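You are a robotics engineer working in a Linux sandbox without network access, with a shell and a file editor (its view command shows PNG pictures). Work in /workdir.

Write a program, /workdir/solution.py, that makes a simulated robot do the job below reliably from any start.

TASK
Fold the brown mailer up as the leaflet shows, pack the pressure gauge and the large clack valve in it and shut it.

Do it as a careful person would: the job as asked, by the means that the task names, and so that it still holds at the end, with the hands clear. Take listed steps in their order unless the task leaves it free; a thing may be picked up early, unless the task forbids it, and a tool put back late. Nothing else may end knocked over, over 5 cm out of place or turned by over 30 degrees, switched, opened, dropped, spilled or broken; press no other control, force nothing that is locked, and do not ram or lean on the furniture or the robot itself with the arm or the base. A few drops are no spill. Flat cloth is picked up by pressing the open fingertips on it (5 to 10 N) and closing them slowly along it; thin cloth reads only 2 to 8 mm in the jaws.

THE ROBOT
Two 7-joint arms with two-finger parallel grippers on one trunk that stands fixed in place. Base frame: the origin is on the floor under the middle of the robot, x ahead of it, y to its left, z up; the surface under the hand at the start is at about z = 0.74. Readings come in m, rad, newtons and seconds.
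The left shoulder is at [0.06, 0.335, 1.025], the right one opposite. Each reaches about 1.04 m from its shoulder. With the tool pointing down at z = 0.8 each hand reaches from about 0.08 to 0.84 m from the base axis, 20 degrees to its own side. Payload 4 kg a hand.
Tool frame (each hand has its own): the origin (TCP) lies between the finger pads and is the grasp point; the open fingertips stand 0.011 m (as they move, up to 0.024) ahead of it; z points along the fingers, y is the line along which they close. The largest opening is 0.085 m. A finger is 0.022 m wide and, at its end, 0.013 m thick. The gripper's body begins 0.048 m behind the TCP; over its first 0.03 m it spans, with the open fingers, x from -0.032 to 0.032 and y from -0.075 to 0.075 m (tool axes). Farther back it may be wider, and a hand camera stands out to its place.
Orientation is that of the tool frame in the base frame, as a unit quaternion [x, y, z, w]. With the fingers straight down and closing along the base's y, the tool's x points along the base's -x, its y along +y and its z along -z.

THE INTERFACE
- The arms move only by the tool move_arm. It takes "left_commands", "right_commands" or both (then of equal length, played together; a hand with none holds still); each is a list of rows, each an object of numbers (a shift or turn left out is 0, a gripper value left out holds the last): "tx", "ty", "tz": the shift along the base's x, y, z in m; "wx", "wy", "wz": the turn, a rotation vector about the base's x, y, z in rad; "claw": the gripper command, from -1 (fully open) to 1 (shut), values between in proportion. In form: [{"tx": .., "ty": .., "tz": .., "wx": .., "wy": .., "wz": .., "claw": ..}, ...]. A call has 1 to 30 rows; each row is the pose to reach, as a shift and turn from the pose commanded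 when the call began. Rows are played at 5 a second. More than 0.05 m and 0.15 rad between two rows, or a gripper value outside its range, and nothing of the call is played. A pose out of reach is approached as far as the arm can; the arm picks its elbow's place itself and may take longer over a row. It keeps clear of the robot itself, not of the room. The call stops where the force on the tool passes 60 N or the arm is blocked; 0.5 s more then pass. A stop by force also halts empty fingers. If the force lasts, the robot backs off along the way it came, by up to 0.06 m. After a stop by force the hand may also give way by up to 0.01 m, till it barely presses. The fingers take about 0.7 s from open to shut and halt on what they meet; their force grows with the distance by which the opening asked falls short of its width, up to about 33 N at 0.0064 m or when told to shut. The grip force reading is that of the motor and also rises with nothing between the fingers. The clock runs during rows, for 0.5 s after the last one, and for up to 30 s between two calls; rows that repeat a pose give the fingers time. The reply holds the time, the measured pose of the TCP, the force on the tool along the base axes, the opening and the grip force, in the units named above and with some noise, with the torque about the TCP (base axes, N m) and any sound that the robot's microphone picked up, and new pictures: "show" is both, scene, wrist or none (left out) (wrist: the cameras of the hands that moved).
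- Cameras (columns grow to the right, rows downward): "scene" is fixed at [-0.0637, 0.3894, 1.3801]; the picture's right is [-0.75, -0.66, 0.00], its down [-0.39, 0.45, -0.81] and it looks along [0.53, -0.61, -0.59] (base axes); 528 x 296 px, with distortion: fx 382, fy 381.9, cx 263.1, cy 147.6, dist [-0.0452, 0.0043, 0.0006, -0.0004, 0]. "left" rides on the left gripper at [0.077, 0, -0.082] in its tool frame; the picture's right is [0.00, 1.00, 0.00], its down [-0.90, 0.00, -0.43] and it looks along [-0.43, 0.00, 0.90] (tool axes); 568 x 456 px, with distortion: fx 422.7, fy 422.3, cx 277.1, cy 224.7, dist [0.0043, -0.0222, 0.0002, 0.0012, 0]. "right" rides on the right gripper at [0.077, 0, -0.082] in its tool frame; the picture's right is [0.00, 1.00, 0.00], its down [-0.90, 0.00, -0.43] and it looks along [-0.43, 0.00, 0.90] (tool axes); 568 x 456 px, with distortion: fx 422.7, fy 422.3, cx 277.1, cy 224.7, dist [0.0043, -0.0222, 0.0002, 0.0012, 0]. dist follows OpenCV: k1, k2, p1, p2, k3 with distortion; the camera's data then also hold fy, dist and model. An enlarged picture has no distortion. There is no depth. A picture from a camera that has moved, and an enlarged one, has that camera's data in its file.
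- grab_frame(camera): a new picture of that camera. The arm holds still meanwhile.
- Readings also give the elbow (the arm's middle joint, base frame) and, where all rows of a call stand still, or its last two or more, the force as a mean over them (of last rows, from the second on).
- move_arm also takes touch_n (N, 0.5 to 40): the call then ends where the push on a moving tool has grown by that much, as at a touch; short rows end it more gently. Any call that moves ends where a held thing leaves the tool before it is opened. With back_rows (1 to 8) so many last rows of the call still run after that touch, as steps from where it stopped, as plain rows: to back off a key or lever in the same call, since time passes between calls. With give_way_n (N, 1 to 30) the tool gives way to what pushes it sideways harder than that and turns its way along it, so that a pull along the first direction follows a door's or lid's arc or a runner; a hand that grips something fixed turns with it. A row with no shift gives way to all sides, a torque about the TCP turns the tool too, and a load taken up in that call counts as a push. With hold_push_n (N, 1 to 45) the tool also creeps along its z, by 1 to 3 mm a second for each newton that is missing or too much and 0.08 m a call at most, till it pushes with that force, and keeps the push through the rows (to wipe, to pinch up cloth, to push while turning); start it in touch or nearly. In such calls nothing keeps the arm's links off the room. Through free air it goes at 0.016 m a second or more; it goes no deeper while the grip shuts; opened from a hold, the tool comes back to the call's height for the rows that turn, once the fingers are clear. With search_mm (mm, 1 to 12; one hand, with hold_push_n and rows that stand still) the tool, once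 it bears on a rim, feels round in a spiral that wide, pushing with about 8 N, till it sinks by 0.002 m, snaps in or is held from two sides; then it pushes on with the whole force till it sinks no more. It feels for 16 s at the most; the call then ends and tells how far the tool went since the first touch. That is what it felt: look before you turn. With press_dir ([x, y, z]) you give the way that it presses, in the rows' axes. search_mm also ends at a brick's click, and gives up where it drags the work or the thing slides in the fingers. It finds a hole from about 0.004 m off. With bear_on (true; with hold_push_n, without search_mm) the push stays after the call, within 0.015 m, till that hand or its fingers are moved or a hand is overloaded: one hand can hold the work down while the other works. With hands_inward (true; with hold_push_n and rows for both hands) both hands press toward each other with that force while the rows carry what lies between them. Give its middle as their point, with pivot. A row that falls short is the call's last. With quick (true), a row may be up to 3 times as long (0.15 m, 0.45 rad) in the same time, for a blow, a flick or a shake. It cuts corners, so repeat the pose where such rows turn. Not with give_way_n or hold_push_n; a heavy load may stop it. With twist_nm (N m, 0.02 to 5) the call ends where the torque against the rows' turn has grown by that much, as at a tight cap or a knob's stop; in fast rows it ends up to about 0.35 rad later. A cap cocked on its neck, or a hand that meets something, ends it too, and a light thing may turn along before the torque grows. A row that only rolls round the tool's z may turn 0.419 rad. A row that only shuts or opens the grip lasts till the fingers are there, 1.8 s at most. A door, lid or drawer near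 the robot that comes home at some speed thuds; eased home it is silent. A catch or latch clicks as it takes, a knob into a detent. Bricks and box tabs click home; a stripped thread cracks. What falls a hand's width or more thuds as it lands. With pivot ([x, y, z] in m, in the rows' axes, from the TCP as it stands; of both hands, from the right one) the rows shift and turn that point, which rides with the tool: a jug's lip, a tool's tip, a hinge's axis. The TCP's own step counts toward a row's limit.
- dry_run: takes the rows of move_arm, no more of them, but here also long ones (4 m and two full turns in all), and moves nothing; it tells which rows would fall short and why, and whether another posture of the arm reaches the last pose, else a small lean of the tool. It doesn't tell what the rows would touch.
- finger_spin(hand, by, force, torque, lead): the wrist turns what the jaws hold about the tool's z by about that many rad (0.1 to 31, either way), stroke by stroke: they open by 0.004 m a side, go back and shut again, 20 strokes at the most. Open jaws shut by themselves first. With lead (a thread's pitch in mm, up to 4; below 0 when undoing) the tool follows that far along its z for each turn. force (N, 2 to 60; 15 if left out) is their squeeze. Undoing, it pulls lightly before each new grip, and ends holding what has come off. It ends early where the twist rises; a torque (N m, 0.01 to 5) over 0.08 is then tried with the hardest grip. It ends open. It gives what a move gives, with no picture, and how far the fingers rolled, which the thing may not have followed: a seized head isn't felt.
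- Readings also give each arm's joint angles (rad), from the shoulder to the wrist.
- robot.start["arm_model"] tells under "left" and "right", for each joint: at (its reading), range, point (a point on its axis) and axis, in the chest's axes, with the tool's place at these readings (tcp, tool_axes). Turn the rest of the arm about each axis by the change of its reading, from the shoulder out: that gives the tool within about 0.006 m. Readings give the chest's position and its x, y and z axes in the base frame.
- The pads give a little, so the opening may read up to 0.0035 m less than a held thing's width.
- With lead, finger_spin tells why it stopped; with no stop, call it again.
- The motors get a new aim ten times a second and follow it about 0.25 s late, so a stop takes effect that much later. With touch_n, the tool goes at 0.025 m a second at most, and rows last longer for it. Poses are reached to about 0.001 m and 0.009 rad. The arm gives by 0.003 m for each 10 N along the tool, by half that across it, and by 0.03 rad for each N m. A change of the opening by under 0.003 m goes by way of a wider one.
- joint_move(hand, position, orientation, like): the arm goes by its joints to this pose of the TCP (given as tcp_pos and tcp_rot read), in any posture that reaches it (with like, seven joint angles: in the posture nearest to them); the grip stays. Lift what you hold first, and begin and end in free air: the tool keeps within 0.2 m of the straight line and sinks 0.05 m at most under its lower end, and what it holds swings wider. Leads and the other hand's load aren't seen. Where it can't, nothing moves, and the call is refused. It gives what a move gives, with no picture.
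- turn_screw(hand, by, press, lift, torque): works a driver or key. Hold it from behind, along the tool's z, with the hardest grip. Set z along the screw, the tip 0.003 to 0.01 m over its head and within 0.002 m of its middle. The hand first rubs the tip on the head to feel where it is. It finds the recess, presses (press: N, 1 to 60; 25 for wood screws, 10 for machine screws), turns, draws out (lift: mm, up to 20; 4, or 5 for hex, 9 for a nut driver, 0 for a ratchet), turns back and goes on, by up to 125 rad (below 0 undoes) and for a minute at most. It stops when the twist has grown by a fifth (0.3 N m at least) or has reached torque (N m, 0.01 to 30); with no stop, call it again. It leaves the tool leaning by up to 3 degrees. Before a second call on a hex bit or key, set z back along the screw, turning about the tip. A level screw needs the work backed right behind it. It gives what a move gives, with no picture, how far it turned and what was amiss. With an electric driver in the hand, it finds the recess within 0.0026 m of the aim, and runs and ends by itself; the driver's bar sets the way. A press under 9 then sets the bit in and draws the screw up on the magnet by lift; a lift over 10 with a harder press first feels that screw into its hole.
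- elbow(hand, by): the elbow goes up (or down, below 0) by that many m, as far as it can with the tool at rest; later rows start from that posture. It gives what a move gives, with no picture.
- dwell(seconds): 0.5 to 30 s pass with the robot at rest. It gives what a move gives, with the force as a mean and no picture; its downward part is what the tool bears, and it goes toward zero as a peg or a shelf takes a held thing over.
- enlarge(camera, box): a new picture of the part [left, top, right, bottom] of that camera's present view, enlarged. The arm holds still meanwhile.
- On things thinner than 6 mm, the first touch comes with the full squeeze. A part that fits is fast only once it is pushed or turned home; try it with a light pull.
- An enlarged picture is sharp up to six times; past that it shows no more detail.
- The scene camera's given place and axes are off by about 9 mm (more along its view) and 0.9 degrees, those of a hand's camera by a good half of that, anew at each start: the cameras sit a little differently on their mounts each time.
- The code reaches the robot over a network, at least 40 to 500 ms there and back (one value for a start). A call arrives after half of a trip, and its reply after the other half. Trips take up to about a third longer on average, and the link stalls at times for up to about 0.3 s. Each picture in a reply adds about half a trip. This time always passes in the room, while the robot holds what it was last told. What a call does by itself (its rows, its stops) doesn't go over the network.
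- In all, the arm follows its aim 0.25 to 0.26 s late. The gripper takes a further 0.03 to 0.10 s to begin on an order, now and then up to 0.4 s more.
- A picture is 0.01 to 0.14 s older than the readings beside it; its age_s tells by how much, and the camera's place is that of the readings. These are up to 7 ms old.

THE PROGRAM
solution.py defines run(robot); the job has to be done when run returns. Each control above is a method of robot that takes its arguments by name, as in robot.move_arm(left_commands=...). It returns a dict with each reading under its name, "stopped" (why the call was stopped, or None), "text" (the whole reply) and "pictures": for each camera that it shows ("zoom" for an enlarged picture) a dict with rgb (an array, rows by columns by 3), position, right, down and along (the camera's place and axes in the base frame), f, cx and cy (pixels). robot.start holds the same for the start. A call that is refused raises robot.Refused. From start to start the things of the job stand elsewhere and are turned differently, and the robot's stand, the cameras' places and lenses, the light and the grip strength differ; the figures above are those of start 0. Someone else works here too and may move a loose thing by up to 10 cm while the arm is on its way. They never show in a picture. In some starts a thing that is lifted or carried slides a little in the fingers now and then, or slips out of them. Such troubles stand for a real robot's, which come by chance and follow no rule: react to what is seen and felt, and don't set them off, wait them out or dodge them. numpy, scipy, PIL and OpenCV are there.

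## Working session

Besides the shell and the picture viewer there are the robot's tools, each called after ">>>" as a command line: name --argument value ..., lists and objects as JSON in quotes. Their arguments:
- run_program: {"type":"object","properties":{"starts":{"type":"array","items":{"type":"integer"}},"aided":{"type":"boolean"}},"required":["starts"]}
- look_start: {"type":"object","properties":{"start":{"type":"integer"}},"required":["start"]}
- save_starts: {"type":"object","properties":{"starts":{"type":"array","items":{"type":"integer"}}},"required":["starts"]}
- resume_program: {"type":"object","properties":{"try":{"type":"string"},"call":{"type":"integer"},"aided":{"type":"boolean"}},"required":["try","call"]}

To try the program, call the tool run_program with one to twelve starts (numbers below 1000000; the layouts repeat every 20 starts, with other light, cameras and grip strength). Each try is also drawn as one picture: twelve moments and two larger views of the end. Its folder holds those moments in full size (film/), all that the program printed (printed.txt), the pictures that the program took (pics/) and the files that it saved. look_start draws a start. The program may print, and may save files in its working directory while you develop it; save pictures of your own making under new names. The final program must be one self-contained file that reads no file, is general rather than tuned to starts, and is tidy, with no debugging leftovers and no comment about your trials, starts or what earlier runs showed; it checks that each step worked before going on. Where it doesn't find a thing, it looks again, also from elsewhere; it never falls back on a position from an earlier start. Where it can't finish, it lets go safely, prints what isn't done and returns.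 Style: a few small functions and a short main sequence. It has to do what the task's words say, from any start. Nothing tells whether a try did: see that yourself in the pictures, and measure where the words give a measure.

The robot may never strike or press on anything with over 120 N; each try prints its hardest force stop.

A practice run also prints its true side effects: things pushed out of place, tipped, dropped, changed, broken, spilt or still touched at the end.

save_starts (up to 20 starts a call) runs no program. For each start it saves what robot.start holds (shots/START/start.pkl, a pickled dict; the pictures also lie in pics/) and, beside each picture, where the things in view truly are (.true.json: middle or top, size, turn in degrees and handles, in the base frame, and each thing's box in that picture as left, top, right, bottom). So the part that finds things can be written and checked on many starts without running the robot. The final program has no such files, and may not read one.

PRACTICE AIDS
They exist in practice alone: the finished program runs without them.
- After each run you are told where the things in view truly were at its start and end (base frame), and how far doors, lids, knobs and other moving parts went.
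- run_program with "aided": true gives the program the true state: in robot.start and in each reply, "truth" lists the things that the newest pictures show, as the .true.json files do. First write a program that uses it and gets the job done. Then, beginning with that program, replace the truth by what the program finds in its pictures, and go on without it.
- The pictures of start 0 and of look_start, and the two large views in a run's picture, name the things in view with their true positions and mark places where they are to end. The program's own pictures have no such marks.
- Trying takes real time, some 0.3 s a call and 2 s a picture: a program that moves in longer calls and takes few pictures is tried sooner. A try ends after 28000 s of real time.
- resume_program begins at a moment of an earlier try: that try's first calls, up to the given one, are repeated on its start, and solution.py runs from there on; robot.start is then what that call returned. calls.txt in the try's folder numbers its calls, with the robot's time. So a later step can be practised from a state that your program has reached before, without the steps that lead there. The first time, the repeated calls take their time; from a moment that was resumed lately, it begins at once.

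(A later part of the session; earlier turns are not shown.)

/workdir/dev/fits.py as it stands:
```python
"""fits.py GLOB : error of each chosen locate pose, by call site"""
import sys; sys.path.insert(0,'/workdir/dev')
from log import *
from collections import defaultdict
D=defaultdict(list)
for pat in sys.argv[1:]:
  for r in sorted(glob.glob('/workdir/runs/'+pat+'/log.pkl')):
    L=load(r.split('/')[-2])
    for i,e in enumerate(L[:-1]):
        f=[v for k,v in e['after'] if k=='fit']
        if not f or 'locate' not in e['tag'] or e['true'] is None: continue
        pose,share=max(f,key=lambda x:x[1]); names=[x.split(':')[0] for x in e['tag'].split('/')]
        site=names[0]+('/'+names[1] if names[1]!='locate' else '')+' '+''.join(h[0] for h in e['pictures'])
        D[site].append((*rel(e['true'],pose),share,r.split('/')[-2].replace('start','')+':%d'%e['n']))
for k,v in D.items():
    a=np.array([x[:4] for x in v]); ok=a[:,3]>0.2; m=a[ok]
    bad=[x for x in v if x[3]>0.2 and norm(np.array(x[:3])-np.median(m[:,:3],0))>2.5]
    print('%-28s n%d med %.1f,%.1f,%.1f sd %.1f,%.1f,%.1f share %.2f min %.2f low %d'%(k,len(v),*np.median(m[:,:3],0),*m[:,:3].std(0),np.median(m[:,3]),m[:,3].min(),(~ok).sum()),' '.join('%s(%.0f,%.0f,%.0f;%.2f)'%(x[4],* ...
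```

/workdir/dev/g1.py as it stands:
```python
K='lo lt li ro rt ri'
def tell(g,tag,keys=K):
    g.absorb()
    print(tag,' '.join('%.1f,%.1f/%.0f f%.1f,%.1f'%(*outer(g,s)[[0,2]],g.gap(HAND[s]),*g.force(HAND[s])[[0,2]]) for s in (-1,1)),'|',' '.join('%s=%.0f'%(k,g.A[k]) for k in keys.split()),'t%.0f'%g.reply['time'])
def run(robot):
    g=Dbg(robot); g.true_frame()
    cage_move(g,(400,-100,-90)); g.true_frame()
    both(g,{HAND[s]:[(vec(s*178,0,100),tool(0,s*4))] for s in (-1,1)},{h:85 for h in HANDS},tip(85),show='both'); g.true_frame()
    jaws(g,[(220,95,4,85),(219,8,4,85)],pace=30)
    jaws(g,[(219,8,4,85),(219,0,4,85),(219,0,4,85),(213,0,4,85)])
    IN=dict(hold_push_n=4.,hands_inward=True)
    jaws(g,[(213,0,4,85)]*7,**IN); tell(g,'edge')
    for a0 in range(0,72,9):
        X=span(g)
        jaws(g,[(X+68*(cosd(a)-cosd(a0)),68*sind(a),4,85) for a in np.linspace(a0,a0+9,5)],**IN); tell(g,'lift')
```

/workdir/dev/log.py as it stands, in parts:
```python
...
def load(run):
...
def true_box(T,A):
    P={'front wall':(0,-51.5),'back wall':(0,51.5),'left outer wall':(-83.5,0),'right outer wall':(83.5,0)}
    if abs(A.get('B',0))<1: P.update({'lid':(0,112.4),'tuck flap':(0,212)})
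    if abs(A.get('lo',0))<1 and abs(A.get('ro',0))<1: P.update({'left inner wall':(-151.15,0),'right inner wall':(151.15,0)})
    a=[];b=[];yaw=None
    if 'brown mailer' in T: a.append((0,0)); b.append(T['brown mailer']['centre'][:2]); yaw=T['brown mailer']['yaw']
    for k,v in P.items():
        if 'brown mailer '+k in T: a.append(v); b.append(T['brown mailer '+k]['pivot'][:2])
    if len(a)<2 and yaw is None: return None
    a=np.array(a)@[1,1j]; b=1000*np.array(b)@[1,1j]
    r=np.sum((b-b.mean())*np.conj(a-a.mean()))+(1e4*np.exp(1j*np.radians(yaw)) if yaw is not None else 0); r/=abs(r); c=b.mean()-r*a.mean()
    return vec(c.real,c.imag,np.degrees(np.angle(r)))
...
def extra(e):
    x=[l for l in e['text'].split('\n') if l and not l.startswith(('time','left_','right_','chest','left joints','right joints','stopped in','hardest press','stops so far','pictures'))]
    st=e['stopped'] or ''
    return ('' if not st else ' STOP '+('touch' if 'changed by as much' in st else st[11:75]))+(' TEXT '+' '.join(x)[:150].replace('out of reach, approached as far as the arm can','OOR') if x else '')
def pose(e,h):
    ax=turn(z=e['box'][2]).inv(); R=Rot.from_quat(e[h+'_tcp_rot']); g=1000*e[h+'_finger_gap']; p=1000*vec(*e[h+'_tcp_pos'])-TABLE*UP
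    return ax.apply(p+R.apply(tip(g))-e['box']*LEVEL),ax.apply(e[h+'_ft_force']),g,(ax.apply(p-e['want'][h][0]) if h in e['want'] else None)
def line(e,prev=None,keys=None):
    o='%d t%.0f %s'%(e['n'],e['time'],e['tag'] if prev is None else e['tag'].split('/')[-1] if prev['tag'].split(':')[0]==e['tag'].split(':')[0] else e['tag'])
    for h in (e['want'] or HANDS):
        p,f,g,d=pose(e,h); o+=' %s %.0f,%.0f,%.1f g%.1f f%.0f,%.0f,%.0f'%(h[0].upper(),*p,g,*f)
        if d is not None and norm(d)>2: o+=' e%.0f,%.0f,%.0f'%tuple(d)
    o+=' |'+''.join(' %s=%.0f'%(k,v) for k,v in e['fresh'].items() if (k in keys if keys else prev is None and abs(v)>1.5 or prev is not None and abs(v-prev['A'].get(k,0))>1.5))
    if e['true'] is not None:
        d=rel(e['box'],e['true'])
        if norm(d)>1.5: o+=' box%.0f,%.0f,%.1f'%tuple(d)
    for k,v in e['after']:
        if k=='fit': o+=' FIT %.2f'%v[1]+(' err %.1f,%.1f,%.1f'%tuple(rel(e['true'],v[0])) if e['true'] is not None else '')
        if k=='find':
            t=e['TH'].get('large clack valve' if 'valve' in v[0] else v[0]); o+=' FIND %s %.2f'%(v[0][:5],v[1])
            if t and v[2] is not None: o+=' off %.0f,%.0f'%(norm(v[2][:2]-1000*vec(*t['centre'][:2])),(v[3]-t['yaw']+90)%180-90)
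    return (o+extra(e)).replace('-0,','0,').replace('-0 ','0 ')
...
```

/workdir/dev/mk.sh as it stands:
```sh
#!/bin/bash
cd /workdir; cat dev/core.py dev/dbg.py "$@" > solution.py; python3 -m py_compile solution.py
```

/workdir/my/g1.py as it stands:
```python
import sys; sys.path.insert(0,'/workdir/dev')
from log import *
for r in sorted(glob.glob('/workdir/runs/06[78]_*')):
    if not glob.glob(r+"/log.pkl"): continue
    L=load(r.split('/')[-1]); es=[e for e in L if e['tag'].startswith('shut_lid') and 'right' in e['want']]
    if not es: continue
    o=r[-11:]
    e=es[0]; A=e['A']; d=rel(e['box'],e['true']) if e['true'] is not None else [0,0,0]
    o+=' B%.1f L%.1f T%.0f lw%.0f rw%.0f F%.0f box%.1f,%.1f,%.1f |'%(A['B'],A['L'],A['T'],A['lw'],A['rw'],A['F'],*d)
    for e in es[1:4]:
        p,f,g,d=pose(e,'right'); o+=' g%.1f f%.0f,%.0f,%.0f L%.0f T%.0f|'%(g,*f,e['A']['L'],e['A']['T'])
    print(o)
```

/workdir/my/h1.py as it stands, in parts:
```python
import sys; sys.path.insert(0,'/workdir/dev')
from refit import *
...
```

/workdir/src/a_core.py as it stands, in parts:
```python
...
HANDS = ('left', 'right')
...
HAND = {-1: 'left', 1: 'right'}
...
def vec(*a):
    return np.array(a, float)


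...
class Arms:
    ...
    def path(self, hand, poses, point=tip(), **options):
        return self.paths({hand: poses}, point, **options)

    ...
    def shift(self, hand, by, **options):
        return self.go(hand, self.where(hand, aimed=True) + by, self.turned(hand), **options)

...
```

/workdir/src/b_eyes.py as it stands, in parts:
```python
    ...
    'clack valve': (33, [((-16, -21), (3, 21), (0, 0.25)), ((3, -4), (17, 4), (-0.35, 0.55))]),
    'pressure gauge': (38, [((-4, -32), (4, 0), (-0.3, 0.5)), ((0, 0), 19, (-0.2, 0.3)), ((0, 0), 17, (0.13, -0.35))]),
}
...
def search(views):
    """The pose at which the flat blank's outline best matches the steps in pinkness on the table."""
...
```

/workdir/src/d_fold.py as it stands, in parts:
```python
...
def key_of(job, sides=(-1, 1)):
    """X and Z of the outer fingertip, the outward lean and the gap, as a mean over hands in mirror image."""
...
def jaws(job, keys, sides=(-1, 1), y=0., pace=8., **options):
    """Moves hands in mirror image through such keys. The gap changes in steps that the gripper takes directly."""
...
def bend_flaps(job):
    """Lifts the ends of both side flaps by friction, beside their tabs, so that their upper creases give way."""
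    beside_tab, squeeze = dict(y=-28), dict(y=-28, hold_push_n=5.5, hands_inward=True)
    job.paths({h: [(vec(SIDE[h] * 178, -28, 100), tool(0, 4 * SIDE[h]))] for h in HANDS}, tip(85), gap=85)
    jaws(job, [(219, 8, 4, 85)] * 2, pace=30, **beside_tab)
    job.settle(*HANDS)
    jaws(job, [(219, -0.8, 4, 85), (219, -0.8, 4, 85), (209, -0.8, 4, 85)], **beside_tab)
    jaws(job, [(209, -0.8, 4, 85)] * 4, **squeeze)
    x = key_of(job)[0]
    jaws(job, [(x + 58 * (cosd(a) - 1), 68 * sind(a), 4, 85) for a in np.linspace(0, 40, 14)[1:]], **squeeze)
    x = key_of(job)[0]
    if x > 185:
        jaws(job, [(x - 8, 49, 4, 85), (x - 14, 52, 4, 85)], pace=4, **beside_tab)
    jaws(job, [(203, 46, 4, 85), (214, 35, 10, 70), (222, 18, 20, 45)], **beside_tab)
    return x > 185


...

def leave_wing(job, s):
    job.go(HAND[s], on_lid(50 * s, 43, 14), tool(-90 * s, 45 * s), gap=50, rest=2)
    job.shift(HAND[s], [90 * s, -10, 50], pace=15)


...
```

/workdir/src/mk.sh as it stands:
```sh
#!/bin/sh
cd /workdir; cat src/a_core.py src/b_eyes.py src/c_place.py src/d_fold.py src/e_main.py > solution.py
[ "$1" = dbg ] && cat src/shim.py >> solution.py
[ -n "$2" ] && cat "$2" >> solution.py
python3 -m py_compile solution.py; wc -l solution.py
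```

```bash
cd /workdir; cp solution.py dev/sol069.py; python3 dev/summ.py '069_*' | sed -E 's/ (park|slide|wing)\[[0-9]+\]( 17[12]\/0)?//g; s/069_start//' | cut -c1-600; sed -i 's/06\[78\]_/069_/' my/g1.py; python3 my/g1.py; python3 dev/fits.py '069_*'
```

```text
44: cb[82] 14 rf[98] off-1,4,0 87 rb[120] 87/86/0 ears[144] 71/58/87/87/84/85 sq[169] 87/87 bend[185] 14/2/13/2 pinch[192] 78/78 sides[194] 86/87/94/94/13/14 latch[200] off4,4,0 86/86/82/98/90/90 pack[226] off-7,-1,0 172/154 tuck[274] off1,7,1 54/3 nudge[279] off2,7,1 92/88 shut[285] 91/89/85
51: cb[47] 14 rf[64] off1,5,0 86 rb[86] 86/86/0 ears[110] 70/59/85/87/87/86 sq[135] 87/88 OOR1 bend[152] 13/2/13/2 pinch[159] 74/75 sides[161] 86/88/95/95/12/11 latch[166] 86/86/86/93/82/98 pack[192] 172/154 tuck[242] off0,4,1 54/3 nudge[247] off1,5,1 92/88 shut[253] 90/89/86
52: cb[83] 14 rf[99] off0,5,1 86 rb[121] 86/87/1 ears[145] 69/59/85/86/86/86 sq[170] 86/88 bend[186] 11/4/12/3 pinch[193] 74/76 sides[195] 85/88/94/96/13/12 latch[202] 86/86/85/95/91/89 pack[228] off-8,-2,0 off-1,4,0 172/0 172/154 tuck[276] off-1,6,1 56/3 nudge[281] off1,6,0 92/89 shut[287] 91/88/85
53: cb[74] 14 rf[90] f20 87 rb[112] 87/87/0 ears[136] 71/57/86/88/86/84 sq[161] 87/88 bend[177] 14/3/13/2 pinch[184] 76/77 sides[186] 86/88/94/94/14/14 latch[193] 86/86/87/93/89/90 pack[219] off-2,4,-1 172/0 off-1,4,1 172/153 tuck[265] off-1,7,2 55/3 nudge[270] off0,5,2 92/88 shut[276] 90/89/86
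54: cb[73] 14 rf[89] 87 rb[111] 87/87/0 ears[135] 70/60/86/86/85/87 sq[160] 87/88 bend[176] 13/2/13/3 pinch[183] 76/75 sides[185] 86/87/96/97/11/12 latch[191] off4,2,0 86/86/82/97/88/92 pack[217] off-5,0,0 off0,5,0 172/0 off1,5,1 172/155 tuck[266] off1,5,1 54/3 nudge[271] off2,4,1 90/89 shut[277] 91/88/86
55: cb[53] 14 rf[69] 87 rb[91] 87/86/1 ears[115] 67/77/84/85/85/84 sq[140] 88/87 bend[156] 13/2/13/3 pinch[163] 76/76 sides[165] 85/87/94/94/13/14 latch[171] off3,3,0 86/86/86/93/88/92 pack[198] off-6,-2,0 off0,5,0 172/0 172/154 tuck[246] off0,4,1 55/3 nudge[251] off1,5,0 90/89 shut[257] 91/88/85
56: cb[53] 14 rf[69] 87 rb[91] 87/87/0 ears[115] 71/60/84/86/86/86 sq[140] 88/88 bend[156] 13/3/12/2 pinch[163] 75/77 sides[165] 86/87/94/93/12/10 latch[170] 86/86/85/94/90/89 pack[195] off1,5,1 172/0 172/157 tuck[242] off0,5,1 56/3 nudge[247] off2,5,1 88/90 shut[253] 91/88/86
57: cb[78] 14 rf[94] 87 rb[116] 86/87/1 ears[140] 80/75/85/84/85/84 sq[165] 86/88 bend[181] 13/2/14/1 pinch[188] 75/77 sides[190] 85/88/94/94/13/12 latch[196] off4,4,0 86/86/82/98/89/90 pack[221] off-6,1,0 off-1,5,0 172/0 172/153 tuck[270] 56/3 nudge[275] off1,-7,0 84/88 shut[281] 90/89/85
59: cb[56] 14 rf[72] 87 rb[94] 87/86/0 ears[118] 71/60/85/86/84/85 sq[143] 88/87 bend[159] 12/3/13/3 pinch[166] 75/75 sides[168] 85/87/94/95/13/14 latch[174] 86/86/87/92/92/87 pack[199] off-6,0,-1 172/157 tuck[248] 54/3 nudge[253] 90/90 shut[259] 91/89/85
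60: cb[64] 13 rf[80] 87 rb[102] 87/86/0 ears[126] 63/71/84/84/85/86 sq[151] 88/87 bend[167] 12/3/14/2 pinch[174] 74/74 sides[176] 85/87/94/94/14/14 latch[182] off4,3,0 86/86/86/93/86/93 pack[207] off-4,2,-2 off0,5,0 172/0 172/154 tuck[253] 56/3 nudge[258] off1,5,0 92/88 shut[264] 90/90/86
61: cb[47] 14 rf[63] 87 rb[85] 87/87/0 ears[109] 64/73/84/85/85/85 sq[134] 88/88 bend[150] 14/1/13/2 pinch[157] 76/75 sides[159] 86/88/96/94/10/11 latch[165] 86/86/85/94/90/90 pack[190] off-6,-1,1 off-1,5,0 172/0 off0,5,1 172/153 tuck[247] off0,6,1 54/3 nudge[252] off1,6,1 91/88 shut[258] 90/89/86
62: cb[72] 14 rf[88] off0,5,0 86 rb[110] 86/87/0 ears[134] 70/59/86/88/87/86 sq[159] 87/88 bend[175] off6,-7,-3 0/0/0/0 pinch[181] off6,-7,-4 0/0 bend[184] off10,2,1 14/3/12/2 pinch[191] 72/73 sides[193] off-3,5,0 83/88/87/87/19/23 latch[199] off3,6,0 84/84/82/97/83/97 pack[225] off-8,0,-1 172/155 tuck[273] off2,5,1 55/5 nudge[278] off4,4,1 87/89 shut[284] 90/89/83
069_start44 B85.9 L-1.0 T54 lw92 rw88 F86 box-0.1,0.6,0.0 | g41.8 f-0,-1,-1 L-1 T54| g43.2 f1,0,2 L18 T113| g43.3 f1,-3,4 L62 T110|
069_start51 B86.1 L-0.6 T54 lw92 rw88 F86 box0.8,-0.0,0.4 | g41.8 f-0,-1,-0 L-1 T54| g43.3 f1,1,4 L19 T112| g43.3 f-1,-3,6 L61 T111|
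069_start52 B86.2 L-0.0 T56 lw92 rw89 F86 box0.4,-0.1,0.4 | g42.6 f0,0,0 L-0 T56| g42.8 f1,-0,3 L19 T113| g43.5 f-0,-4,6 L62 T108|
069_start53 B86.3 L0.4 T55 lw92 rw88 F86 box-0.1,0.3,0.3 | g42.1 f0,0,1 L0 T55| g42.6 f-1,2,3 L19 T112| g42.6 f0,-2,4 L63 T108|
069_start54 B86.5 L0.7 T54 lw90 rw89 F86 box-0.1,-0.2,-0.1 | g42.3 f-1,1,1 L1 T54| g40.3 f1,0,4 L20 T114| g41.0 f1,-4,5 L63 T112|
069_start55 B85.8 L0.2 T54 lw90 rw89 F85 box0.3,-1.1,-0.3 | g42.4 f-0,1,-1 L0 T54| g43.3 f0,1,3 L18 T114| g43.3 f0,-2,6 L61 T112|
069_start56 B86.1 L0.5 T56 lw88 rw90 F86 box1.0,0.6,-0.5 | g42.1 f-0,-1,0 L0 T56| g43.2 f1,0,4 L19 T112| g43.6 f-1,-3,5 L63 T108|
069_start57 B85.7 L0.4 T56 lw84 rw88 F85 box0.0,1.1,-0.4 | g42.3 f0,-1,1 L0 T56| g43.6 f0,-0,5 L20 T110| g43.8 f-1,-4,5 L62 T106|
069_start59 B85.8 L0.2 T54 lw90 rw90 F85 box-0.3,-0.3,0.1 | g42.6 f-1,-0,1 L0 T54| g43.0 f-1,-1,4 L19 T112| g43.5 f-0,-4,5 L61 T111|
069_start60 B85.9 L-0.8 T56 lw92 rw88 F86 box0.0,-0.2,0.1 | g42.3 f-0,1,0 L-1 T56| g39.2 f-0,2,1 L21 T116| g42.9 f0,-2,5 L61 T110|
069_start61 B86.3 L0.3 T54 lw91 rw88 F86 box0.6,-0.6,0.4 | g42.6 f-1,-0,1 L0 T54| g43.4 f-0,0,3 L19 T112| g43.9 f-0,-3,5 L62 T109|
069_start62 B84.0 L0.6 T55 lw87 rw89 F84 box0.4,0.5,0.3 | g42.4 f-0,-0,0 L1 T55| g43.5 f0,1,2 L20 T110| g43.6 f-1,-4,5 L62 T109|
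survey rl                    n12 med -0.2,-0.1,-0.1 sd 0.5,0.3,0.2 share 0.74 min 0.66 low 0 
crease_back/set_out rl       n56 med -0.2,-0.1,-0.1 sd 0.4,0.5,0.2 share 0.75 min 0.63 low 5 
crease_back/pin_floor r      n12 med 0.4,-0.7,0.0 sd 0.6,0.6,0.2 share 0.69 min 0.64 low 0 
raise_front/pin_floor r      n12 med 0.3,-0.6,0.1 sd 0.6,0.7,0.2 share 0.67 min 0.54 low 0 
raise_back/pin_flap r        n12 med 0.4,-0.3,-0.1 sd 0.5,0.8,0.2 share 0.87 min 0.80 low 0 
fold_all_ears/pin_flap r     n12 med 0.4,-0.2,-0.2 sd 0.6,0.7,0.2 share 0.88 min 0.76 low 0 
fold_all_ears/pin_flap l     n12 med -0.6,0.2,-0.1 sd 0.3,0.9,0.3 share 0.85 min 0.73 low 0 069_57:156(-0,-3,-1;0.73)
fold_all_ears rl             n12 med 0.2,-0.1,-0.1 sd 0.5,0.5,0.2 share 0.86 min 0.76 low 0 
pack rl                      n24 med 0.0,0.0,-0.1 sd 0.4,0.6,0.3 share 0.98 min 0.95 low 0 
fold_flaps rl                n24 med 0.0,0.2,-0.1 sd 0.3,0.5,0.3 share 0.97 min 0.95 low 0 
raise_sides/grip_flaps rl    n1 med -0.5,-0.3,-0.1 sd 0.0,0.0,0.0 share 0.81 min 0.81 low 0 
```

```bash
cd /workdir && python3 dev/log.py 069_start62 175-199 'F B lo ro lt li rt ri' | grep -v look: | cut -c1-220; python3 dev/log.py 069_start61 150-159 'F B lo ro lt li rt ri' | cut -c1-200;  python3 dev/log.py 069_start57 272-278 'lw rw L B' | cut -c1-200; python3 dev/log.py 069_start56 244-250 'lw rw L B' | cut -c1-200
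```

```text
175 t469 raise_sides:909/grip_flaps:893/bend_flaps:877 L -178,-28,99.7 g85.3 f-1,0,0 R 177,-28,102.5 g85.1 f0,0,0 e-1,0,2 | li=1 ri=1 lt=-1 rt=-1 lo=0 ro=0
176 t471 jaws:871 L -178,-26,10.2 g85.3 f0,0,-1 e-1,2,-1 R 178,-27,9.2 g85.1 f0,0,0 e1,1,-2 | li=1 ri=1 lt=-1 rt=-1 ro=0 lo=0
177 t472 jaws:871 L -166,-29,3.5 g85.3 f-1,0,1 R 168,-29,5.3 g85.1 f1,0,1 e1,-1,3 | li=1 ri=1 lt=-1 rt=-1 ro=0 lo=0
178 t473 jaws:871 L -163,-29,3.6 g85.3 f-3,1,0 e4,-1,1 R 162,-29,5.9 g85.1 f2,0,3 e-4,-2,4 | li=0 rt=-1 lt=0 ri=1 ro=0 lo=0 box4,1,0.1
179 t477 jaws:871 L -124,-28,47.4 g84.4 f-1,1,0 e25,0,1 R 125,-28,45.7 g85.1 f0,0,0 e-24,0,-1 | ro=0 rt=0 lt=0 lo=0 li=0 ri=0 box7,-5,-2.4
180 t479 jaws:871 L -201,-29,26.1 g45.1 f-1,0,0 R 201,-28,26.5 g45.2 f1,1,1 | ri=0 li=0 rt=0 lt=0 ro=0 lo=0 box6,-7,-3.5
184 t486 bend_flaps:877 L -182,-30,97.7 g84.9 f-1,0,1 e-4,-2,-2 R 178,-28,99.0 g85.2 f0,0,1 | li=0 ri=0 rt=0 lt=0 ro=0 lo=0
185 t488 jaws:871 L -179,-31,11.6 g84.9 f0,0,0 e-3,-3,1 R 178,-27,11.0 g85.2 f0,1,0 | ri=0 li=0 rt=0 lt=0 ro=0 lo=0
186 t489 jaws:871 L -169,-26,2.6 g85.5 f-3,-1,6 e-3,2,0 R 168,-28,2.7 g85.2 f3,-1,4 | li=0 ri=0 lt=0 rt=0 ro=0 lo=0
187 t491 jaws:871 L -168,-26,2.4 g85.5 f-5,0,6 e-1,2,0 R 166,-28,2.5 g85.2 f5,1,4 | li=0 ri=0 lt=0 rt=0 lo=0 ro=0
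188 t494 jaws:871 L -157,-28,43.8 g85.0 f-4,0,0 e-3,0,-3 R 157,-28,45.9 g85.2 f4,0,2 e3,0,-1 | li=12 ri=13 lt=13 rt=13 lo=7 ro=7
189 t496 jaws:871 L -142,-28,55.6 g85.0 f-2,1,1 R 143,-27,54.8 g85.2 f3,-1,1 | li=16 ri=17 lt=37 rt=34 lo=2 ro=1
190 t498 jaws:871 L -198,-28,27.5 g45.6 f0,0,-1 e3,0,2 R 200,-29,26.2 g44.8 f1,0,0 | ri=2 li=3 rt=12 lt=14 ro=1 lo=1 box10,2,1.1
191 t502 jaws:871 L -148,-1,50.0 g46.1 f-1,-1,0 e3,-1,0 R 150,-1,49.4 g44.9 f1,1,1 | li=11 ri=12 lt=30 rt=28 lo=13 ro=12 box-2,3,1.5
192 t505 jaws:871 L -144,-1,32.4 g3.2 f-2,1,0 e2,-1,2 R 145,-1,30.7 g3.1 f2,-1,-1 | li=7 ri=8 rt=73 lt=72 ro=10 lo=11 box1,3,1.1
193 t511 jaws:871 L -133,0,56.7 g3.2 f-2,2,1 e3,0,1 R 134,0,56.2 g3.1 f1,-2,1 | li=4 ri=6 rt=48 lt=50 ro=36 lo=36 box1,3,1.3
194 t515 jaws:871 L -150,-2,129.8 g60.4 f0,0,1 e2,-2,2 R 151,1,127.8 g59.7 f0,0,1 | li=4 ri=5 lt=38 rt=38 lo=32 ro=28 box0,3,1.3
195 t518 jaws:871 L -198,0,46.4 g60.4 f0,0,0 R 199,0,46.3 g59.7 f0,1,-2 | ri=5 li=4 lt=38 rt=38 lo=32 ro=28 box0,3,1.3
196 t522 jaws:871 L -64,-9,68.6 g61.1 f-2,0,0 e2,-1,2 R 65,-8,66.6 g60.6 f2,-1,0 | rt=52 lt=52 li=5 ri=6 ro=90 lo=90 box0,4,0.3
197 t525 jaws:871 L -59,-9,46.8 g51.2 f0,1,2 e2,-1,3 R 60,-8,45.7 g52.9 f0,0,2 | rt=85 lt=86 ri=18 li=16 ro=91 lo=91 F=82 box0,3,0.1 STOP row 8 (right hand): the held thing left the tool; the commanded 
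198 t526 jaws:871 L -62,-7,44.5 g51.2 f-1,0,4 R 61,-8,43.3 g50.2 f1,-1,0 | rt=87 lt=87 li=19 ri=23 ro=90 lo=91 F=83 box-3,5,-0.5
150 t407 raise_sides:909/grip_flaps:893/bend_flaps:877 L -178,-29,100.4 g85.1 f0,0,0 R 178,-27,101.2 g85.1 f1,0,1 | li=1 ri=1 lt=-1 rt=-1 lo=0 ro=0
151 t408 jaws:871 L -177,-27,11.8 g85.1 f0,-1,0 R 176,-27,11.0 g85.1 f0,0,0 | li=1 ri=1 lt=-1 rt=-1 ro=0 lo=0
152 t410 jaws:871 L -168,-28,2.8 g85.2 f-2,1,3 R 169,-28,2.9 g85.1 f1,1,3 e2,0,1 | li=1 ri=1 lt=-1 rt=-1 lo=0 ro=0
153 t411 jaws:871 L -167,-28,2.6 g85.2 f-4,0,4 R 168,-29,3.0 g85.5 f4,0,3 | li=1 ri=1 lt=-1 rt=-1 lo=0 ro=0
154 t414 jaws:871 L -156,-28,45.5 g85.2 f-4,-1,1 e-3,0,-1 R 156,-29,46.1 g85.5 f4,0,2 e2,-1,-1 | li=13 ri=13 lt=13 rt=14 lo=7 ro=7
155 t416 jaws:871 L -142,-28,55.3 g85.2 f-3,0,2 R 142,-28,54.6 g85.5 f4,0,2 | li=16 ri=17 lt=38 rt=37 lo=0 ro=-0
156 t418 jaws:871 L -199,-29,26.1 g45.5 f-1,0,-1 e2,-1,0 R 198,-27,27.0 g45.4 f0,0,0 e-3,1,1 | li=1 ri=2 rt=13 lt=14 ro=0 lo=0
157 t422 jaws:871 L -148,0,49.9 g45.5 f0,0,1 e3,0,0 R 150,1,49.6 g45.4 f3,0,-1 | ri=12 li=10 rt=30 lt=32 ro=12 lo=11 box1,1,0.8
158 t425 jaws:871 L -144,0,30.4 g3.1 f-3,1,0 R 144,1,29.9 g3.0 f3,0,1 | ri=7 li=6 rt=75 lt=76 ro=8 lo=8
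272 t716 fold_flaps:1017/fold_tuck:999 R 189,30,245.6 g0.0 f-1,-1,0 | lw=172 L=3 B=86 rw=88 box0,4,0.7
273 t717 leave_wing:982 L -53,46,109.2 g49.8 f0,0,0 | lw=132 L=0 B=86 rw=88 box2,-8,0.4
274 t719 leave_wing:983 L -142,36,160.5 g49.8 f0,-1,0 | lw=104 L=0 rw=88 B=86 box2,-7,0.2
275 t725 square_left_wing:991 L -24,26,120.1 g0.0 f1,0,2 | lw=104 L=1 rw=88 B=86 box2,-7,0.2
276 t728 square_left_wing:992 L -36,-36,158.1 g0.0 f0,0,0 | lw=84 L=0 rw=88 B=86 box1,-7,-0.3
277 t730 fold_flaps:1020 L -169,-40,200.1 g0.0 f0,0,0 | lw=84 rw=88 L=0 box1,-7,-0.4
244 t665 fold_flaps:1017/fold_tuck:999 R 191,28,245.7 g0.3 f-1,1,0 | lw=172 L=3 B=86 rw=90 box0,5,0.9
245 t667 leave_wing:982 L -54,45,109.1 g50.3 f0,0,0 | lw=122 L=1 B=86 rw=90 box2,5,0.6
246 t669 leave_wing:983 L -144,35,158.9 g50.3 f-1,1,-1 | lw=104 L=1 rw=90 B=86 box2,5,0.6
247 t674 square_left_wing:991 L -25,25,117.6 g0.0 f0,1,0 | lw=104 L=1 rw=90 B=86 box2,5,0.6
248 t678 square_left_wing:992 L -34,-37,160.3 g0.0 f-1,0,1 | lw=88 L=1 rw=90 B=86 box2,5,0.6
249 t680 fold_flaps:1020 L -169,-40,200.6 g0.0 f0,0,0 | lw=88 rw=90 L=1 box2,5,0.5
```

```bash
cd /workdir && cat > my/h2.py <<'E'
import sys; sys.path.insert(0,'/workdir/dev')
from log import *
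for r in sorted(glob.glob('/workdir/runs/06[789]_*/log.pkl')):
    L=load(r.split('/')[-2])
    for i,e in enumerate(L):
        if e['tag'].split('/')[-1].startswith('bend_flaps'):
            o=r.split('/')[-2].replace('start','')
            for h in HANDS:
                d0=pose(L[i],h)[3]; d1=pose(L[i+1],h)[3]; p,f,g,d2=pose(L[i+2],h)
                o+=' | %4.1f %4.1f -> z%.1f fz%.0f fx%.0f'%(d0[2],d1[2],p[2],f[2],abs(f[0]))
            print(o.replace('-0 ','0 '),'lt%.0f rt%.0f'%(L[i+4]['A']['lt'],L[i+4]['A']['rt']))
E
python3 my/h2.py
```

```text
067_22 | -1.3 -1.3 -> z3.4 fz2 fx0 | -1.0  2.1 -> z2.8 fz4 fx4 lt13 rt13
067_26 |  0.2  1.4 -> z3.1 fz4 fx2 |  0.7  2.0 -> z2.6 fz4 fx3 lt12 rt12
067_27 |  1.6  1.8 -> z2.9 fz5 fx2 |  0.6  0.9 -> z2.6 fz5 fx3 lt13 rt14
067_28 | -0.3 -0.7 -> z3.3 fz0 fx2 |  2.1  0.1 -> z3.1 fz2 fx2 lt13 rt12
067_31 |  4.2  0.6 -> z2.9 fz2 fx3 | -0.4 -2.1 -> z3.5 fz0 fx2 lt13 rt13
067_33 | -0.2  1.4 -> z2.9 fz4 fx2 | -0.5  0.5 -> z2.9 fz5 fx3 lt13 rt13
067_35 |  0.4  0.7 -> z3.2 fz2 fx1 |  0.1  0.1 -> z3.1 fz2 fx2 lt13 rt13
067_36 | -0.6 -0.1 -> z3.0 fz3 fx2 | -0.1  0.5 -> z3.1 fz3 fx3 lt13 rt13
067_39 |  1.0  0.2 -> z3.1 fz4 fx2 |  0.5  0.6 -> z2.9 fz3 fx2 lt13 rt13
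068_40 |  1.7 -1.5 -> z3.7 fz0 fx1 | -1.3  1.9 -> z2.9 fz5 fx4 lt13 rt13
068_41 |  0.5  1.5 -> z2.9 fz3 fx3 |  0.7 -2.0 -> z3.6 fz1 fx1 lt12 rt14
068_42 |  0.6 -0.0 -> z2.9 fz2 fx1 | -0.6 -0.5 -> z3.4 fz-1 fx1 lt13 rt14
068_43 |  0.4  0.5 -> z3.2 fz4 fx3 |  0.0 -0.0 -> z3.1 fz3 fx2 lt13 rt13
068_44 | -0.7 -1.8 -> z3.5 fz0 fx0 |  0.0  0.7 -> z2.9 fz8 fx5 lt12 rt12
068_45 | -0.8  0.5 -> z2.9 fz3 fx2 | -0.9 -0.4 -> z3.2 fz1 fx0 lt13 rt14
068_46 |  1.0  0.6 -> z2.9 fz4 fx3 | -0.5 -0.4 -> z2.8 fz2 fx1 lt13 rt13
068_47 |  0.2  0.2 -> z3.2 fz1 fx1 | -2.0 -1.4 -> z3.6 fz0 fx0 lt13 rt13
068_48 | -1.8  0.7 -> z3.1 fz1 fx0 | -0.4 -1.0 -> z3.0 fz2 fx3 lt13 rt13
068_49 | -0.2  3.0 -> z2.8 fz5 fx2 | -1.9 -2.1 -> z4.8 fz0 fx0 lt-0 rt-1
068_49 | -1.3 -1.6 -> z3.8 fz1 fx0 |  0.0  0.5 -> z3.1 fz3 fx1 lt13 rt12
068_50 | -0.1  0.5 -> z3.5 fz4 fx1 | -0.2 -0.2 -> z3.2 fz4 fx1 lt13 rt13
068_58 | -0.2  0.2 -> z3.3 fz3 fx3 | -0.3  0.4 -> z2.9 fz3 fx0 lt13 rt13
069_44 |  1.1 -0.5 -> z3.2 fz0 fx4 | -0.7 -1.3 -> z3.4 fz0 fx4 lt13 rt13
069_51 |  2.9  2.3 -> z2.7 fz5 fx3 | -2.1 -1.8 -> z3.7 fz0 fx1 lt13 rt14
069_52 |  0.3  0.8 -> z2.8 fz4 fx2 |  0.3  0.4 -> z2.8 fz3 fx1 lt13 rt13
069_53 |  0.3 -0.2 -> z3.1 fz2 fx0 | -1.2 -1.1 -> z2.9 fz1 fx0 lt12 rt13
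069_54 | -0.4  0.4 -> z2.5 fz3 fx1 | -0.9 -0.2 -> z3.4 fz3 fx2 lt13 rt14
069_55 | -2.7  0.4 -> z2.8 fz4 fx2 |  1.3 -1.7 -> z3.7 fz-1 fx1 lt13 rt14
069_56 |  0.6 -1.4 -> z3.4 fz0 fx1 | -1.2 -1.9 -> z3.2 fz0 fx1 lt13 rt13
069_57 | -1.2  1.0 -> z3.0 fz5 fx3 |  0.0 -0.8 -> z3.5 fz0 fx1 lt13 rt13
069_59 | -0.4 -0.2 -> z3.1 fz3 fx2 |  0.9  0.2 -> z3.0 fz3 fx2 lt13 rt14
069_60 | -0.2 -1.4 -> z4.3 fz1 fx2 | -2.4  0.4 -> z3.0 fz3 fx2 lt13 rt12
069_61 |  0.3  0.8 -> z2.8 fz3 fx2 |  1.1 -0.0 -> z2.9 fz3 fx1 lt13 rt14
069_62 | -0.4 -0.8 -> z3.5 fz1 fx1 |  2.4 -1.8 -> z5.3 fz1 fx1 lt0 rt-0
069_62 | -2.3  0.7 -> z2.6 fz6 fx3 | -1.1 -0.0 -> z2.7 fz4 fx3 lt13 rt13
```

```bash
cd /workdir && cat > my/h2.py <<'E'
import sys; sys.path.insert(0,'/workdir/dev')
from log import *
O=[]
for r in sorted(glob.glob('/workdir/runs/06[789]_*/log.pkl')):
    L=load(r.split('/')[-2])
    for i,e in enumerate(L):
        if e['tag'].split('/')[-1].startswith('bend_flaps'):
            x=[np.mean([abs(pose(L[i+k],h)[0][0]) for h in HANDS])+42.4 for k in (2,3,4)]
            z=max(pose(L[i+3],h)[0][2] for h in HANDS)
            O.append('%s %.1f %.1f z%.1f %.0f'%(r.split('/')[-2][-2:],x[0],x[1],z,x[2]))
print(' | '.join(O))
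E
python3 my/h2.py
```

```text
22 210.0 209.5 z3.1 199 | 26 210.3 209.5 z3.1 199 | 27 210.6 209.7 z2.7 199 | 28 209.6 209.5 z3.1 199 | 31 209.7 209.5 z3.3 198 | 33 209.7 209.5 z2.9 199 | 35 209.9 209.5 z3.1 199 | 36 209.7 209.6 z2.9 198 | 39 209.9 209.5 z3.0 198 | 40 209.8 209.7 z3.4 199 | 41 210.6 209.4 z3.4 199 | 42 209.7 209.5 z3.3 198 | 43 209.6 209.6 z3.1 199 | 44 211.2 209.7 z3.2 199 | 45 209.8 209.7 z3.1 198 | 46 209.7 209.5 z2.9 199 | 47 209.7 209.5 z3.4 198 | 48 209.7 209.5 z3.1 199 | 49 210.3 208.4 z5.5 168 | 49 210.1 209.5 z3.1 198 | 50 210.2 209.6 z3.3 199 | 58 209.8 209.6 z3.2 199 | 44 209.7 209.6 z3.4 198 | 51 209.8 209.6 z3.6 198 | 52 210.2 209.6 z3.1 199 | 53 209.8 209.6 z3.0 199 | 54 210.1 209.4 z3.0 199 | 55 210.3 209.3 z4.0 199 | 56 209.8 209.6 z3.3 198 | 57 210.4 209.6 z3.0 199 | 59 210.5 209.7 z3.0 199 | 60 209.8 209.5 z4.1 198 | 61 210.8 209.6 z3.0 198 | 62 209.3 205.0 z5.9 167 | 62 210.8 209.6 z2.5 199
```

```bash
cd /workdir && cat > my/h3.py <<'E'
import sys; sys.path.insert(0,'/workdir/dev')
from log import *
A=[]
for r in sorted(glob.glob('/workdir/runs/069_*/log.pkl')):
    L=load(r.split('/')[-2])
    for i,e in enumerate(L[:-2]):
        if e['pictures'] and 'look:' in e['tag']:
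            for h in e['want']:
                if h in L[i-1]['want'] and not extra(L[i-1]):
                    nxt=next((x for x in L[i+1:i+3] if h in x['want']),None)
                    A.append((*pose(L[i-1],h)[3],*pose(e,h)[3],e['time']-L[i-1]['time'],*(pose(nxt,h)[3] if nxt else [np.nan]*3)))
A=np.array(A); print(len(A)); print('sd',np.nanstd(A,0).round(2)); print('mean',np.nanmean(A,0).round(2)); 
ok=np.isfinite(A).all(1)&(abs(A)<6).all(1); B=A[ok]
for k in range(3): print('corr',np.corrcoef(B[:,k],B[:,3+k])[0,1].round(2),np.corrcoef(B[:,3+k],B[:,7+k])[0,1].round(2), 'sd',B[:,[k,3+k,7+k]].std(0).round(2))
E
python3 my/h3.py
```

```text
518
sd [1.1  1.06 1.07 1.1  1.04 1.04 0.1  0.82 0.84 0.84]
mean [ 0.01 -0.04 -0.06 -0.03 -0.02  0.02  0.85 -0.08  0.04 -0.02]
corr 0.99 -0.33 sd [1.14 1.13 0.82]
corr 0.98 -0.36 sd [1.11 1.08 0.84]
corr 0.98 -0.27 sd [1.08 1.06 0.84]
```

```bash
cd /workdir && cat > my/h4.py <<'E'
import sys; sys.path.insert(0,'/workdir/dev')
from log import *
from collections import Counter
C=Counter()
for r in sorted(glob.glob('/workdir/runs/%s/log.pkl'%sys.argv[1])):
    L=load(r.split('/')[-2]); name=r.split('/')[-2].replace('start','')
    last={}
    for i,e in enumerate(L):
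        x=extra(e); site=[t.split(':')[0] for t in e['tag'].split('/')]
        if x and 'STOP touch' not in x:
            key=('/'.join(site[-2:]) if site[-1] in('jaws','look','release','hold') else site[-1])+' '+re.sub(r'[\d.]+','#',x)[:60]
            C[key]+=1
            if 'carry' in site: print(name,line(e)[:230])
        for k in('pressure gauge','large clack valve','brown mailer'):
            if k in e['T']:
                p=1000*vec(*e['T'][k]['centre'])
                if k in last and norm(p-last[k])>20 and not({'carry','slide','set_out'}&set(site)) or k in last and norm(p-last[k])>20 and 'sight' in site and k!='brown mailer': print(name,e['n'],'moved',k,(p-last[k]).round(),site)
                last[k]=p
for k,v in sorted(C.items()): print(v,k)
E
python3 my/h4.py '06[789]_*' | cut -c1-250
```

```text
067_22 86 moved brown mailer [-17.   1. -27.] ['crease_back', 'lift_edge']
067_26 69 moved brown mailer [-17.   0. -27.] ['crease_back', 'lift_edge']
067_27 75 moved brown mailer [-18.   1. -27.] ['crease_back', 'lift_edge']
067_28 49 moved brown mailer [-18.   0. -27.] ['crease_back', 'lift_edge']
067_31 62 moved brown mailer [-17.   1. -27.] ['crease_back', 'lift_edge']
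067_33 83 moved brown mailer [-18.   1. -27.] ['crease_back', 'lift_edge']
067_35 65 moved brown mailer [-18.   1. -27.] ['crease_back', 'lift_edge']
067_36 71 moved brown mailer [-17.   1. -27.] ['crease_back', 'lift_edge']
067_39 68 moved brown mailer [-18.   1. -27.] ['crease_back', 'lift_edge']
068_40 76 moved brown mailer [-18.   1. -28.] ['crease_back', 'lift_edge']
068_41 51 moved brown mailer [-18.   1. -27.] ['crease_back', 'lift_edge']
068_42 86 moved brown mailer [-18.   1. -28.] ['crease_back', 'lift_edge']
068_43 68 moved brown mailer [-18.   1. -27.] ['crease_back', 'lift_edge']
068_44 94 moved brown mailer [-17.   1. -27.] ['crease_back', 'lift_edge']
068_44 307 moved pressure gauge [33.  0.  0.] ['shut_lid']
068_44 307 moved large clack valve [22. -1.  0.] ['shut_lid']
068_44 307 moved brown mailer [26.  1.  0.] ['shut_lid']
068_45 77 moved brown mailer [14.  0. 15.] ['crease_back', 'lift_edge']
068_45 78 moved brown mailer [-20.   1. -27.] ['crease_back', 'lift_edge']
068_46 66 moved brown mailer [-18.   0. -27.] ['crease_back', 'lift_edge']
068_47 86 moved brown mailer [-17.   0. -27.] ['crease_back', 'lift_edge']
068_48 49 moved brown mailer [-18.   0. -27.] ['crease_back', 'lift_edge']
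068_49 105 moved brown mailer [-18.   0. -27.] ['crease_back', 'lift_edge']
068_50 61 moved brown mailer [-18.   1. -27.] ['crease_back', 'lift_edge']
068_58 103 moved brown mailer [-18.   0. -27.] ['crease_back', 'lift_edge']
069_44 94 moved brown mailer [-17.   0. -27.] ['crease_back', 'lift_edge']
069_51 60 moved brown mailer [-18.   1. -27.] ['crease_back', 'lift_edge']
069_52 95 moved brown mailer [-18.   0. -27.] ['crease_back', 'lift_edge']
069_53 86 moved brown mailer [-17.   0. -28.] ['crease_back', 'lift_edge']
069_54 85 moved brown mailer [-18.   1. -27.] ['crease_back', 'lift_edge']
069_55 65 moved brown mailer [-18.   1. -27.] ['crease_back', 'lift_edge']
069_56 65 moved brown mailer [-18.   1. -28.] ['crease_back', 'lift_edge']
069_57 90 moved brown mailer [-17.   1. -27.] ['crease_back', 'lift_edge']
069_59 68 moved brown mailer [-17.   1. -27.] ['crease_back', 'lift_edge']
069_60 76 moved brown mailer [-18.   1. -28.] ['crease_back', 'lift_edge']
069_61 59 moved brown mailer [-18.   1. -27.] ['crease_back', 'lift_edge']
069_62 84 moved brown mailer [-18.   1. -27.] ['crease_back', 'lift_edge']
33 fold_all_ears/release  STOP row # (left hand): the held thing left the tool; the c
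33 fold_all_ears/release  STOP row # (right hand): the held thing left the tool; the 
2 fold_ear  STOP row # (right hand): the held thing left the tool; the 
44 latch_side  TEXT heard: click
32 latch_side/jaws  STOP row # (left hand): the held thing left the tool; the c
21 latch_side/jaws  STOP row # (right hand): the held thing left the tool; the 
11 latch_side/jaws  TEXT heard: click
1 pin/release  STOP row # (left hand): the held thing left the tool; the c
7 pin/release  STOP row # (right hand): the held thing left the tool; the 
32 raise_back/release  STOP row # (left hand): the held thing left the tool; the c
13 raise_sides/jaws  STOP row # (left hand): the held thing left the tool; the c
15 raise_sides/jaws  STOP row # (right hand): the held thing left the tool; the 
27 shut_lid  STOP row # (right hand): the held thing left the tool; the 
2 square_walls  STOP row # (right hand): the held thing left the tool; the 
1 square_walls  TEXT left hand OOR: row # (row #: joint # at its end (# is 
```

```bash
cd /workdir && python3 - <<'E'
import sys; sys.path.insert(0,'/workdir/dev')
from log import *
L=load('069_start51')
for e in L:
    if 'out of reach' in e['text']: print(e['n'],e['tag'],re.search('.*out of reach.*',e['text'])[0][:400],e['left_joint angles'] if 'left_joint angles' in e else '',e['box']); print(line(e)); print(line(L[e['n']]))
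for r in ('069_start61','069_start44'):
  L=load(r)
  for e in L:
    if 'sight' in e['tag'] and e['pictures'] and 'pack' in e['tag']: print(r,line(e,e,['x'])[-150:],{k:(1000*vec(*v['centre'][:2])).round() for k,v in e['T'].items() if k in('pressure gauge','large clack valve')})
E
python3 dev/log.py 069_start61 190-210 x | cut -c1-170 | grep -v 'look:46[78]\|look:47[0-9]\|look:48[12]'
```

```text
137 fold_all_ears:840/square_walls:828 left hand out of reach, approached as far as the arm can: row 14 (row 14: joint 4 at its end (1 is at the shoulder); short by 0.009 m and 0.0 rad) [0.679, 1.171, -0.545, 0.019, 0.536, 1.955, 2.513] [ 429.08884735 -122.6323193   -93.42540293]
137 t387 fold_all_ears:840/square_walls:828 L -34,152,239.8 g0.0 f-1,0,-1 e1,-8,55 | ri=2 rfe=87 rbe=86 F=87 B=68 lfe=85 TEXT left hand OOR: row 14 (row 14: joint 4 at its end (1 is at the shoulder); short by 0.009 m and 0.0 rad)
138 t388 fold_all_ears:840/square_walls:828 L -36,161,185.9 g0.0 f-1,0,1 | ri=2 rfe=87 rbe=86 F=87 B=68 lbe=87
069_start61 195 t486 look:484 L -350,-26,108.8 g84.9 f0,0,0 | FIND press 0.85 off 12,2 {'pressure gauge': array([436., 228.]), 'large clack valve': array([585., 238.])}
069_start61 201 t504 look:484 L -351,-21,109.4 g84.8 f0,0,0 | FIND press 0.76 off 13,16 {'pressure gauge': array([475., 269.]), 'large clack valve': array([585., 238.])}
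069_start61 204 t507 look:484 L -396,17,108.0 g84.8 f0,0,0 e-1,0,-2 | FIND press 0.84 off 11,2 {'pressure gauge': array([475., 269.]), 'large clack valve': array([585., 238.])}
069_start61 220 t545 look:484 L -375,121,109.0 g85.3 f0,1,1 e0,2,-1 | FIND clack 0.85 off 4,89 {'pressure gauge': array([ 438., -156.]), 'large clack valve': array([585., 238.])}
069_start44 231 t624 look:484 L -260,96,108.9 g85.2 f-1,0,1 e-2,1,-1 | FIND press 0.80 off 3,-0 {'pressure gauge': array([521., 130.]), 'large clack valve': array([249.,  69.])}
069_start44 248 t666 look:484 L -198,-162,106.8 g85.3 f0,0,1 e-1,0,-3 | FIND clack 0.80 off 2,-88 {'pressure gauge': array([ 383., -156.]), 'large clack valve': array([249.,  69.])}
191 t480 look:483 L -166,-45,220.1 g84.9 f0,-1,0 R 172,-34,219.7 g85.2 f0,0,0 | box3,2,-0.2
192 t481 look:484 L -166,-45,220.0 g84.9 f0,0,0 R 172,-34,219.7 g85.2 f0,1,1 | box3,2,-0.2 FIT 0.97 err -0.1,0.6,-0.2 FIT 0.97 err -0.2,0.4,-0.5 FIT 0.97 err -0.2,0.5,-0.
194 t485 look:483 L -350,-26,108.3 g84.9 f0,0,0 |
195 t486 look:484 L -350,-26,108.8 g84.9 f0,0,0 | FIND press 0.85 off 12,2
196 t493 pick:560 L -350,-3,33.6 g64.1 f1,0,0 e2,-1,1 |
197 t495 pick:561 L -351,-3,18.1 g64.1 f0,0,2 e1,-1,9 | STOP touch
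198 t496 pick:565 L -351,-3,18.1 g64.1 f0,0,2 |
200 t503 look:483 L -351,-21,109.2 g84.8 f0,0,0 |
201 t504 look:484 L -351,-21,109.4 g84.8 f0,0,0 | FIND press 0.76 off 13,16
203 t507 look:483 L -397,17,107.9 g84.8 f0,0,0 e-2,0,-2 |
204 t507 look:484 L -396,17,108.0 g84.8 f0,0,0 e-1,0,-2 | FIND press 0.84 off 11,2
205 t514 pick:560 L -394,33,33.6 g64.0 f0,0,-1 |
206 t516 pick:561 L -392,33,9.8 g64.0 f0,0,-1 e2,-1,1 |
207 t518 pick:562 L -392,33,5.6 g37.6 f0,1,0 e2,-1,2 |
208 t518 pick:564 L -394,34,29.9 g37.6 f0,0,-1 e0,0,2 |
209 t525 carry:578 L -368,-5,29.0 g37.6 f-1,0,-1 |
```

```bash
cd /workdir && python3 - <<'E'
p='src/d_fold.py'; s=open(p).read()
old=s[s.index("    jaws(job, [(219, 8, 4, 85)] * 2, pace=30, **beside_tab)"):s.index("    x = key_of(job)[0]\n    jaws(job, [(x + 58")]
new='''    jaws(job, [(218, 3, 4, 85)], pace=30, **beside_tab)
    jaws(job, [(218, 3, 4, 85)] * 5 + [(209.5, 3, 4, 85)] * 2, hold_push_n=2.5, **beside_tab)
    jaws(job, [(209, 0, 4, 85)] * 4, **squeeze)
'''
s=s.replace(old,new)
old='''def leave_wing(job, s):
'''
s=s.replace(old,old+"    job.shift(HAND[s], 0, gap=16)\n")
open(p,'w').write(s)
E
sed -n '/^def bend_flaps/,/^def grip/p' src/d_fold.py; src/mk.sh dbg
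```

```text
def bend_flaps(job):
    """Lifts the ends of both side flaps by friction, beside their tabs, so that their upper creases give way."""
    beside_tab, squeeze = dict(y=-28), dict(y=-28, hold_push_n=5.5, hands_inward=True)
    job.paths({h: [(vec(SIDE[h] * 178, -28, 100), tool(0, 4 * SIDE[h]))] for h in HANDS}, tip(85), gap=85)
    jaws(job, [(218, 3, 4, 85)], pace=30, **beside_tab)
    jaws(job, [(218, 3, 4, 85)] * 5 + [(209.5, 3, 4, 85)] * 2, hold_push_n=2.5, **beside_tab)
    jaws(job, [(209, 0, 4, 85)] * 4, **squeeze)
    x = key_of(job)[0]
    jaws(job, [(x + 58 * (cosd(a) - 1), 68 * sind(a), 4, 85) for a in np.linspace(0, 40, 14)[1:]], **squeeze)
    x = key_of(job)[0]
    if x > 185:
        jaws(job, [(x - 8, 49, 4, 85), (x - 14, 52, 4, 85)], pace=4, **beside_tab)
    jaws(job, [(203, 46, 4, 85), (214, 35, 10, 70), (222, 18, 20, 45)], **beside_tab)
    return x > 185


def grip_flaps(job):
1141 solution.py
```

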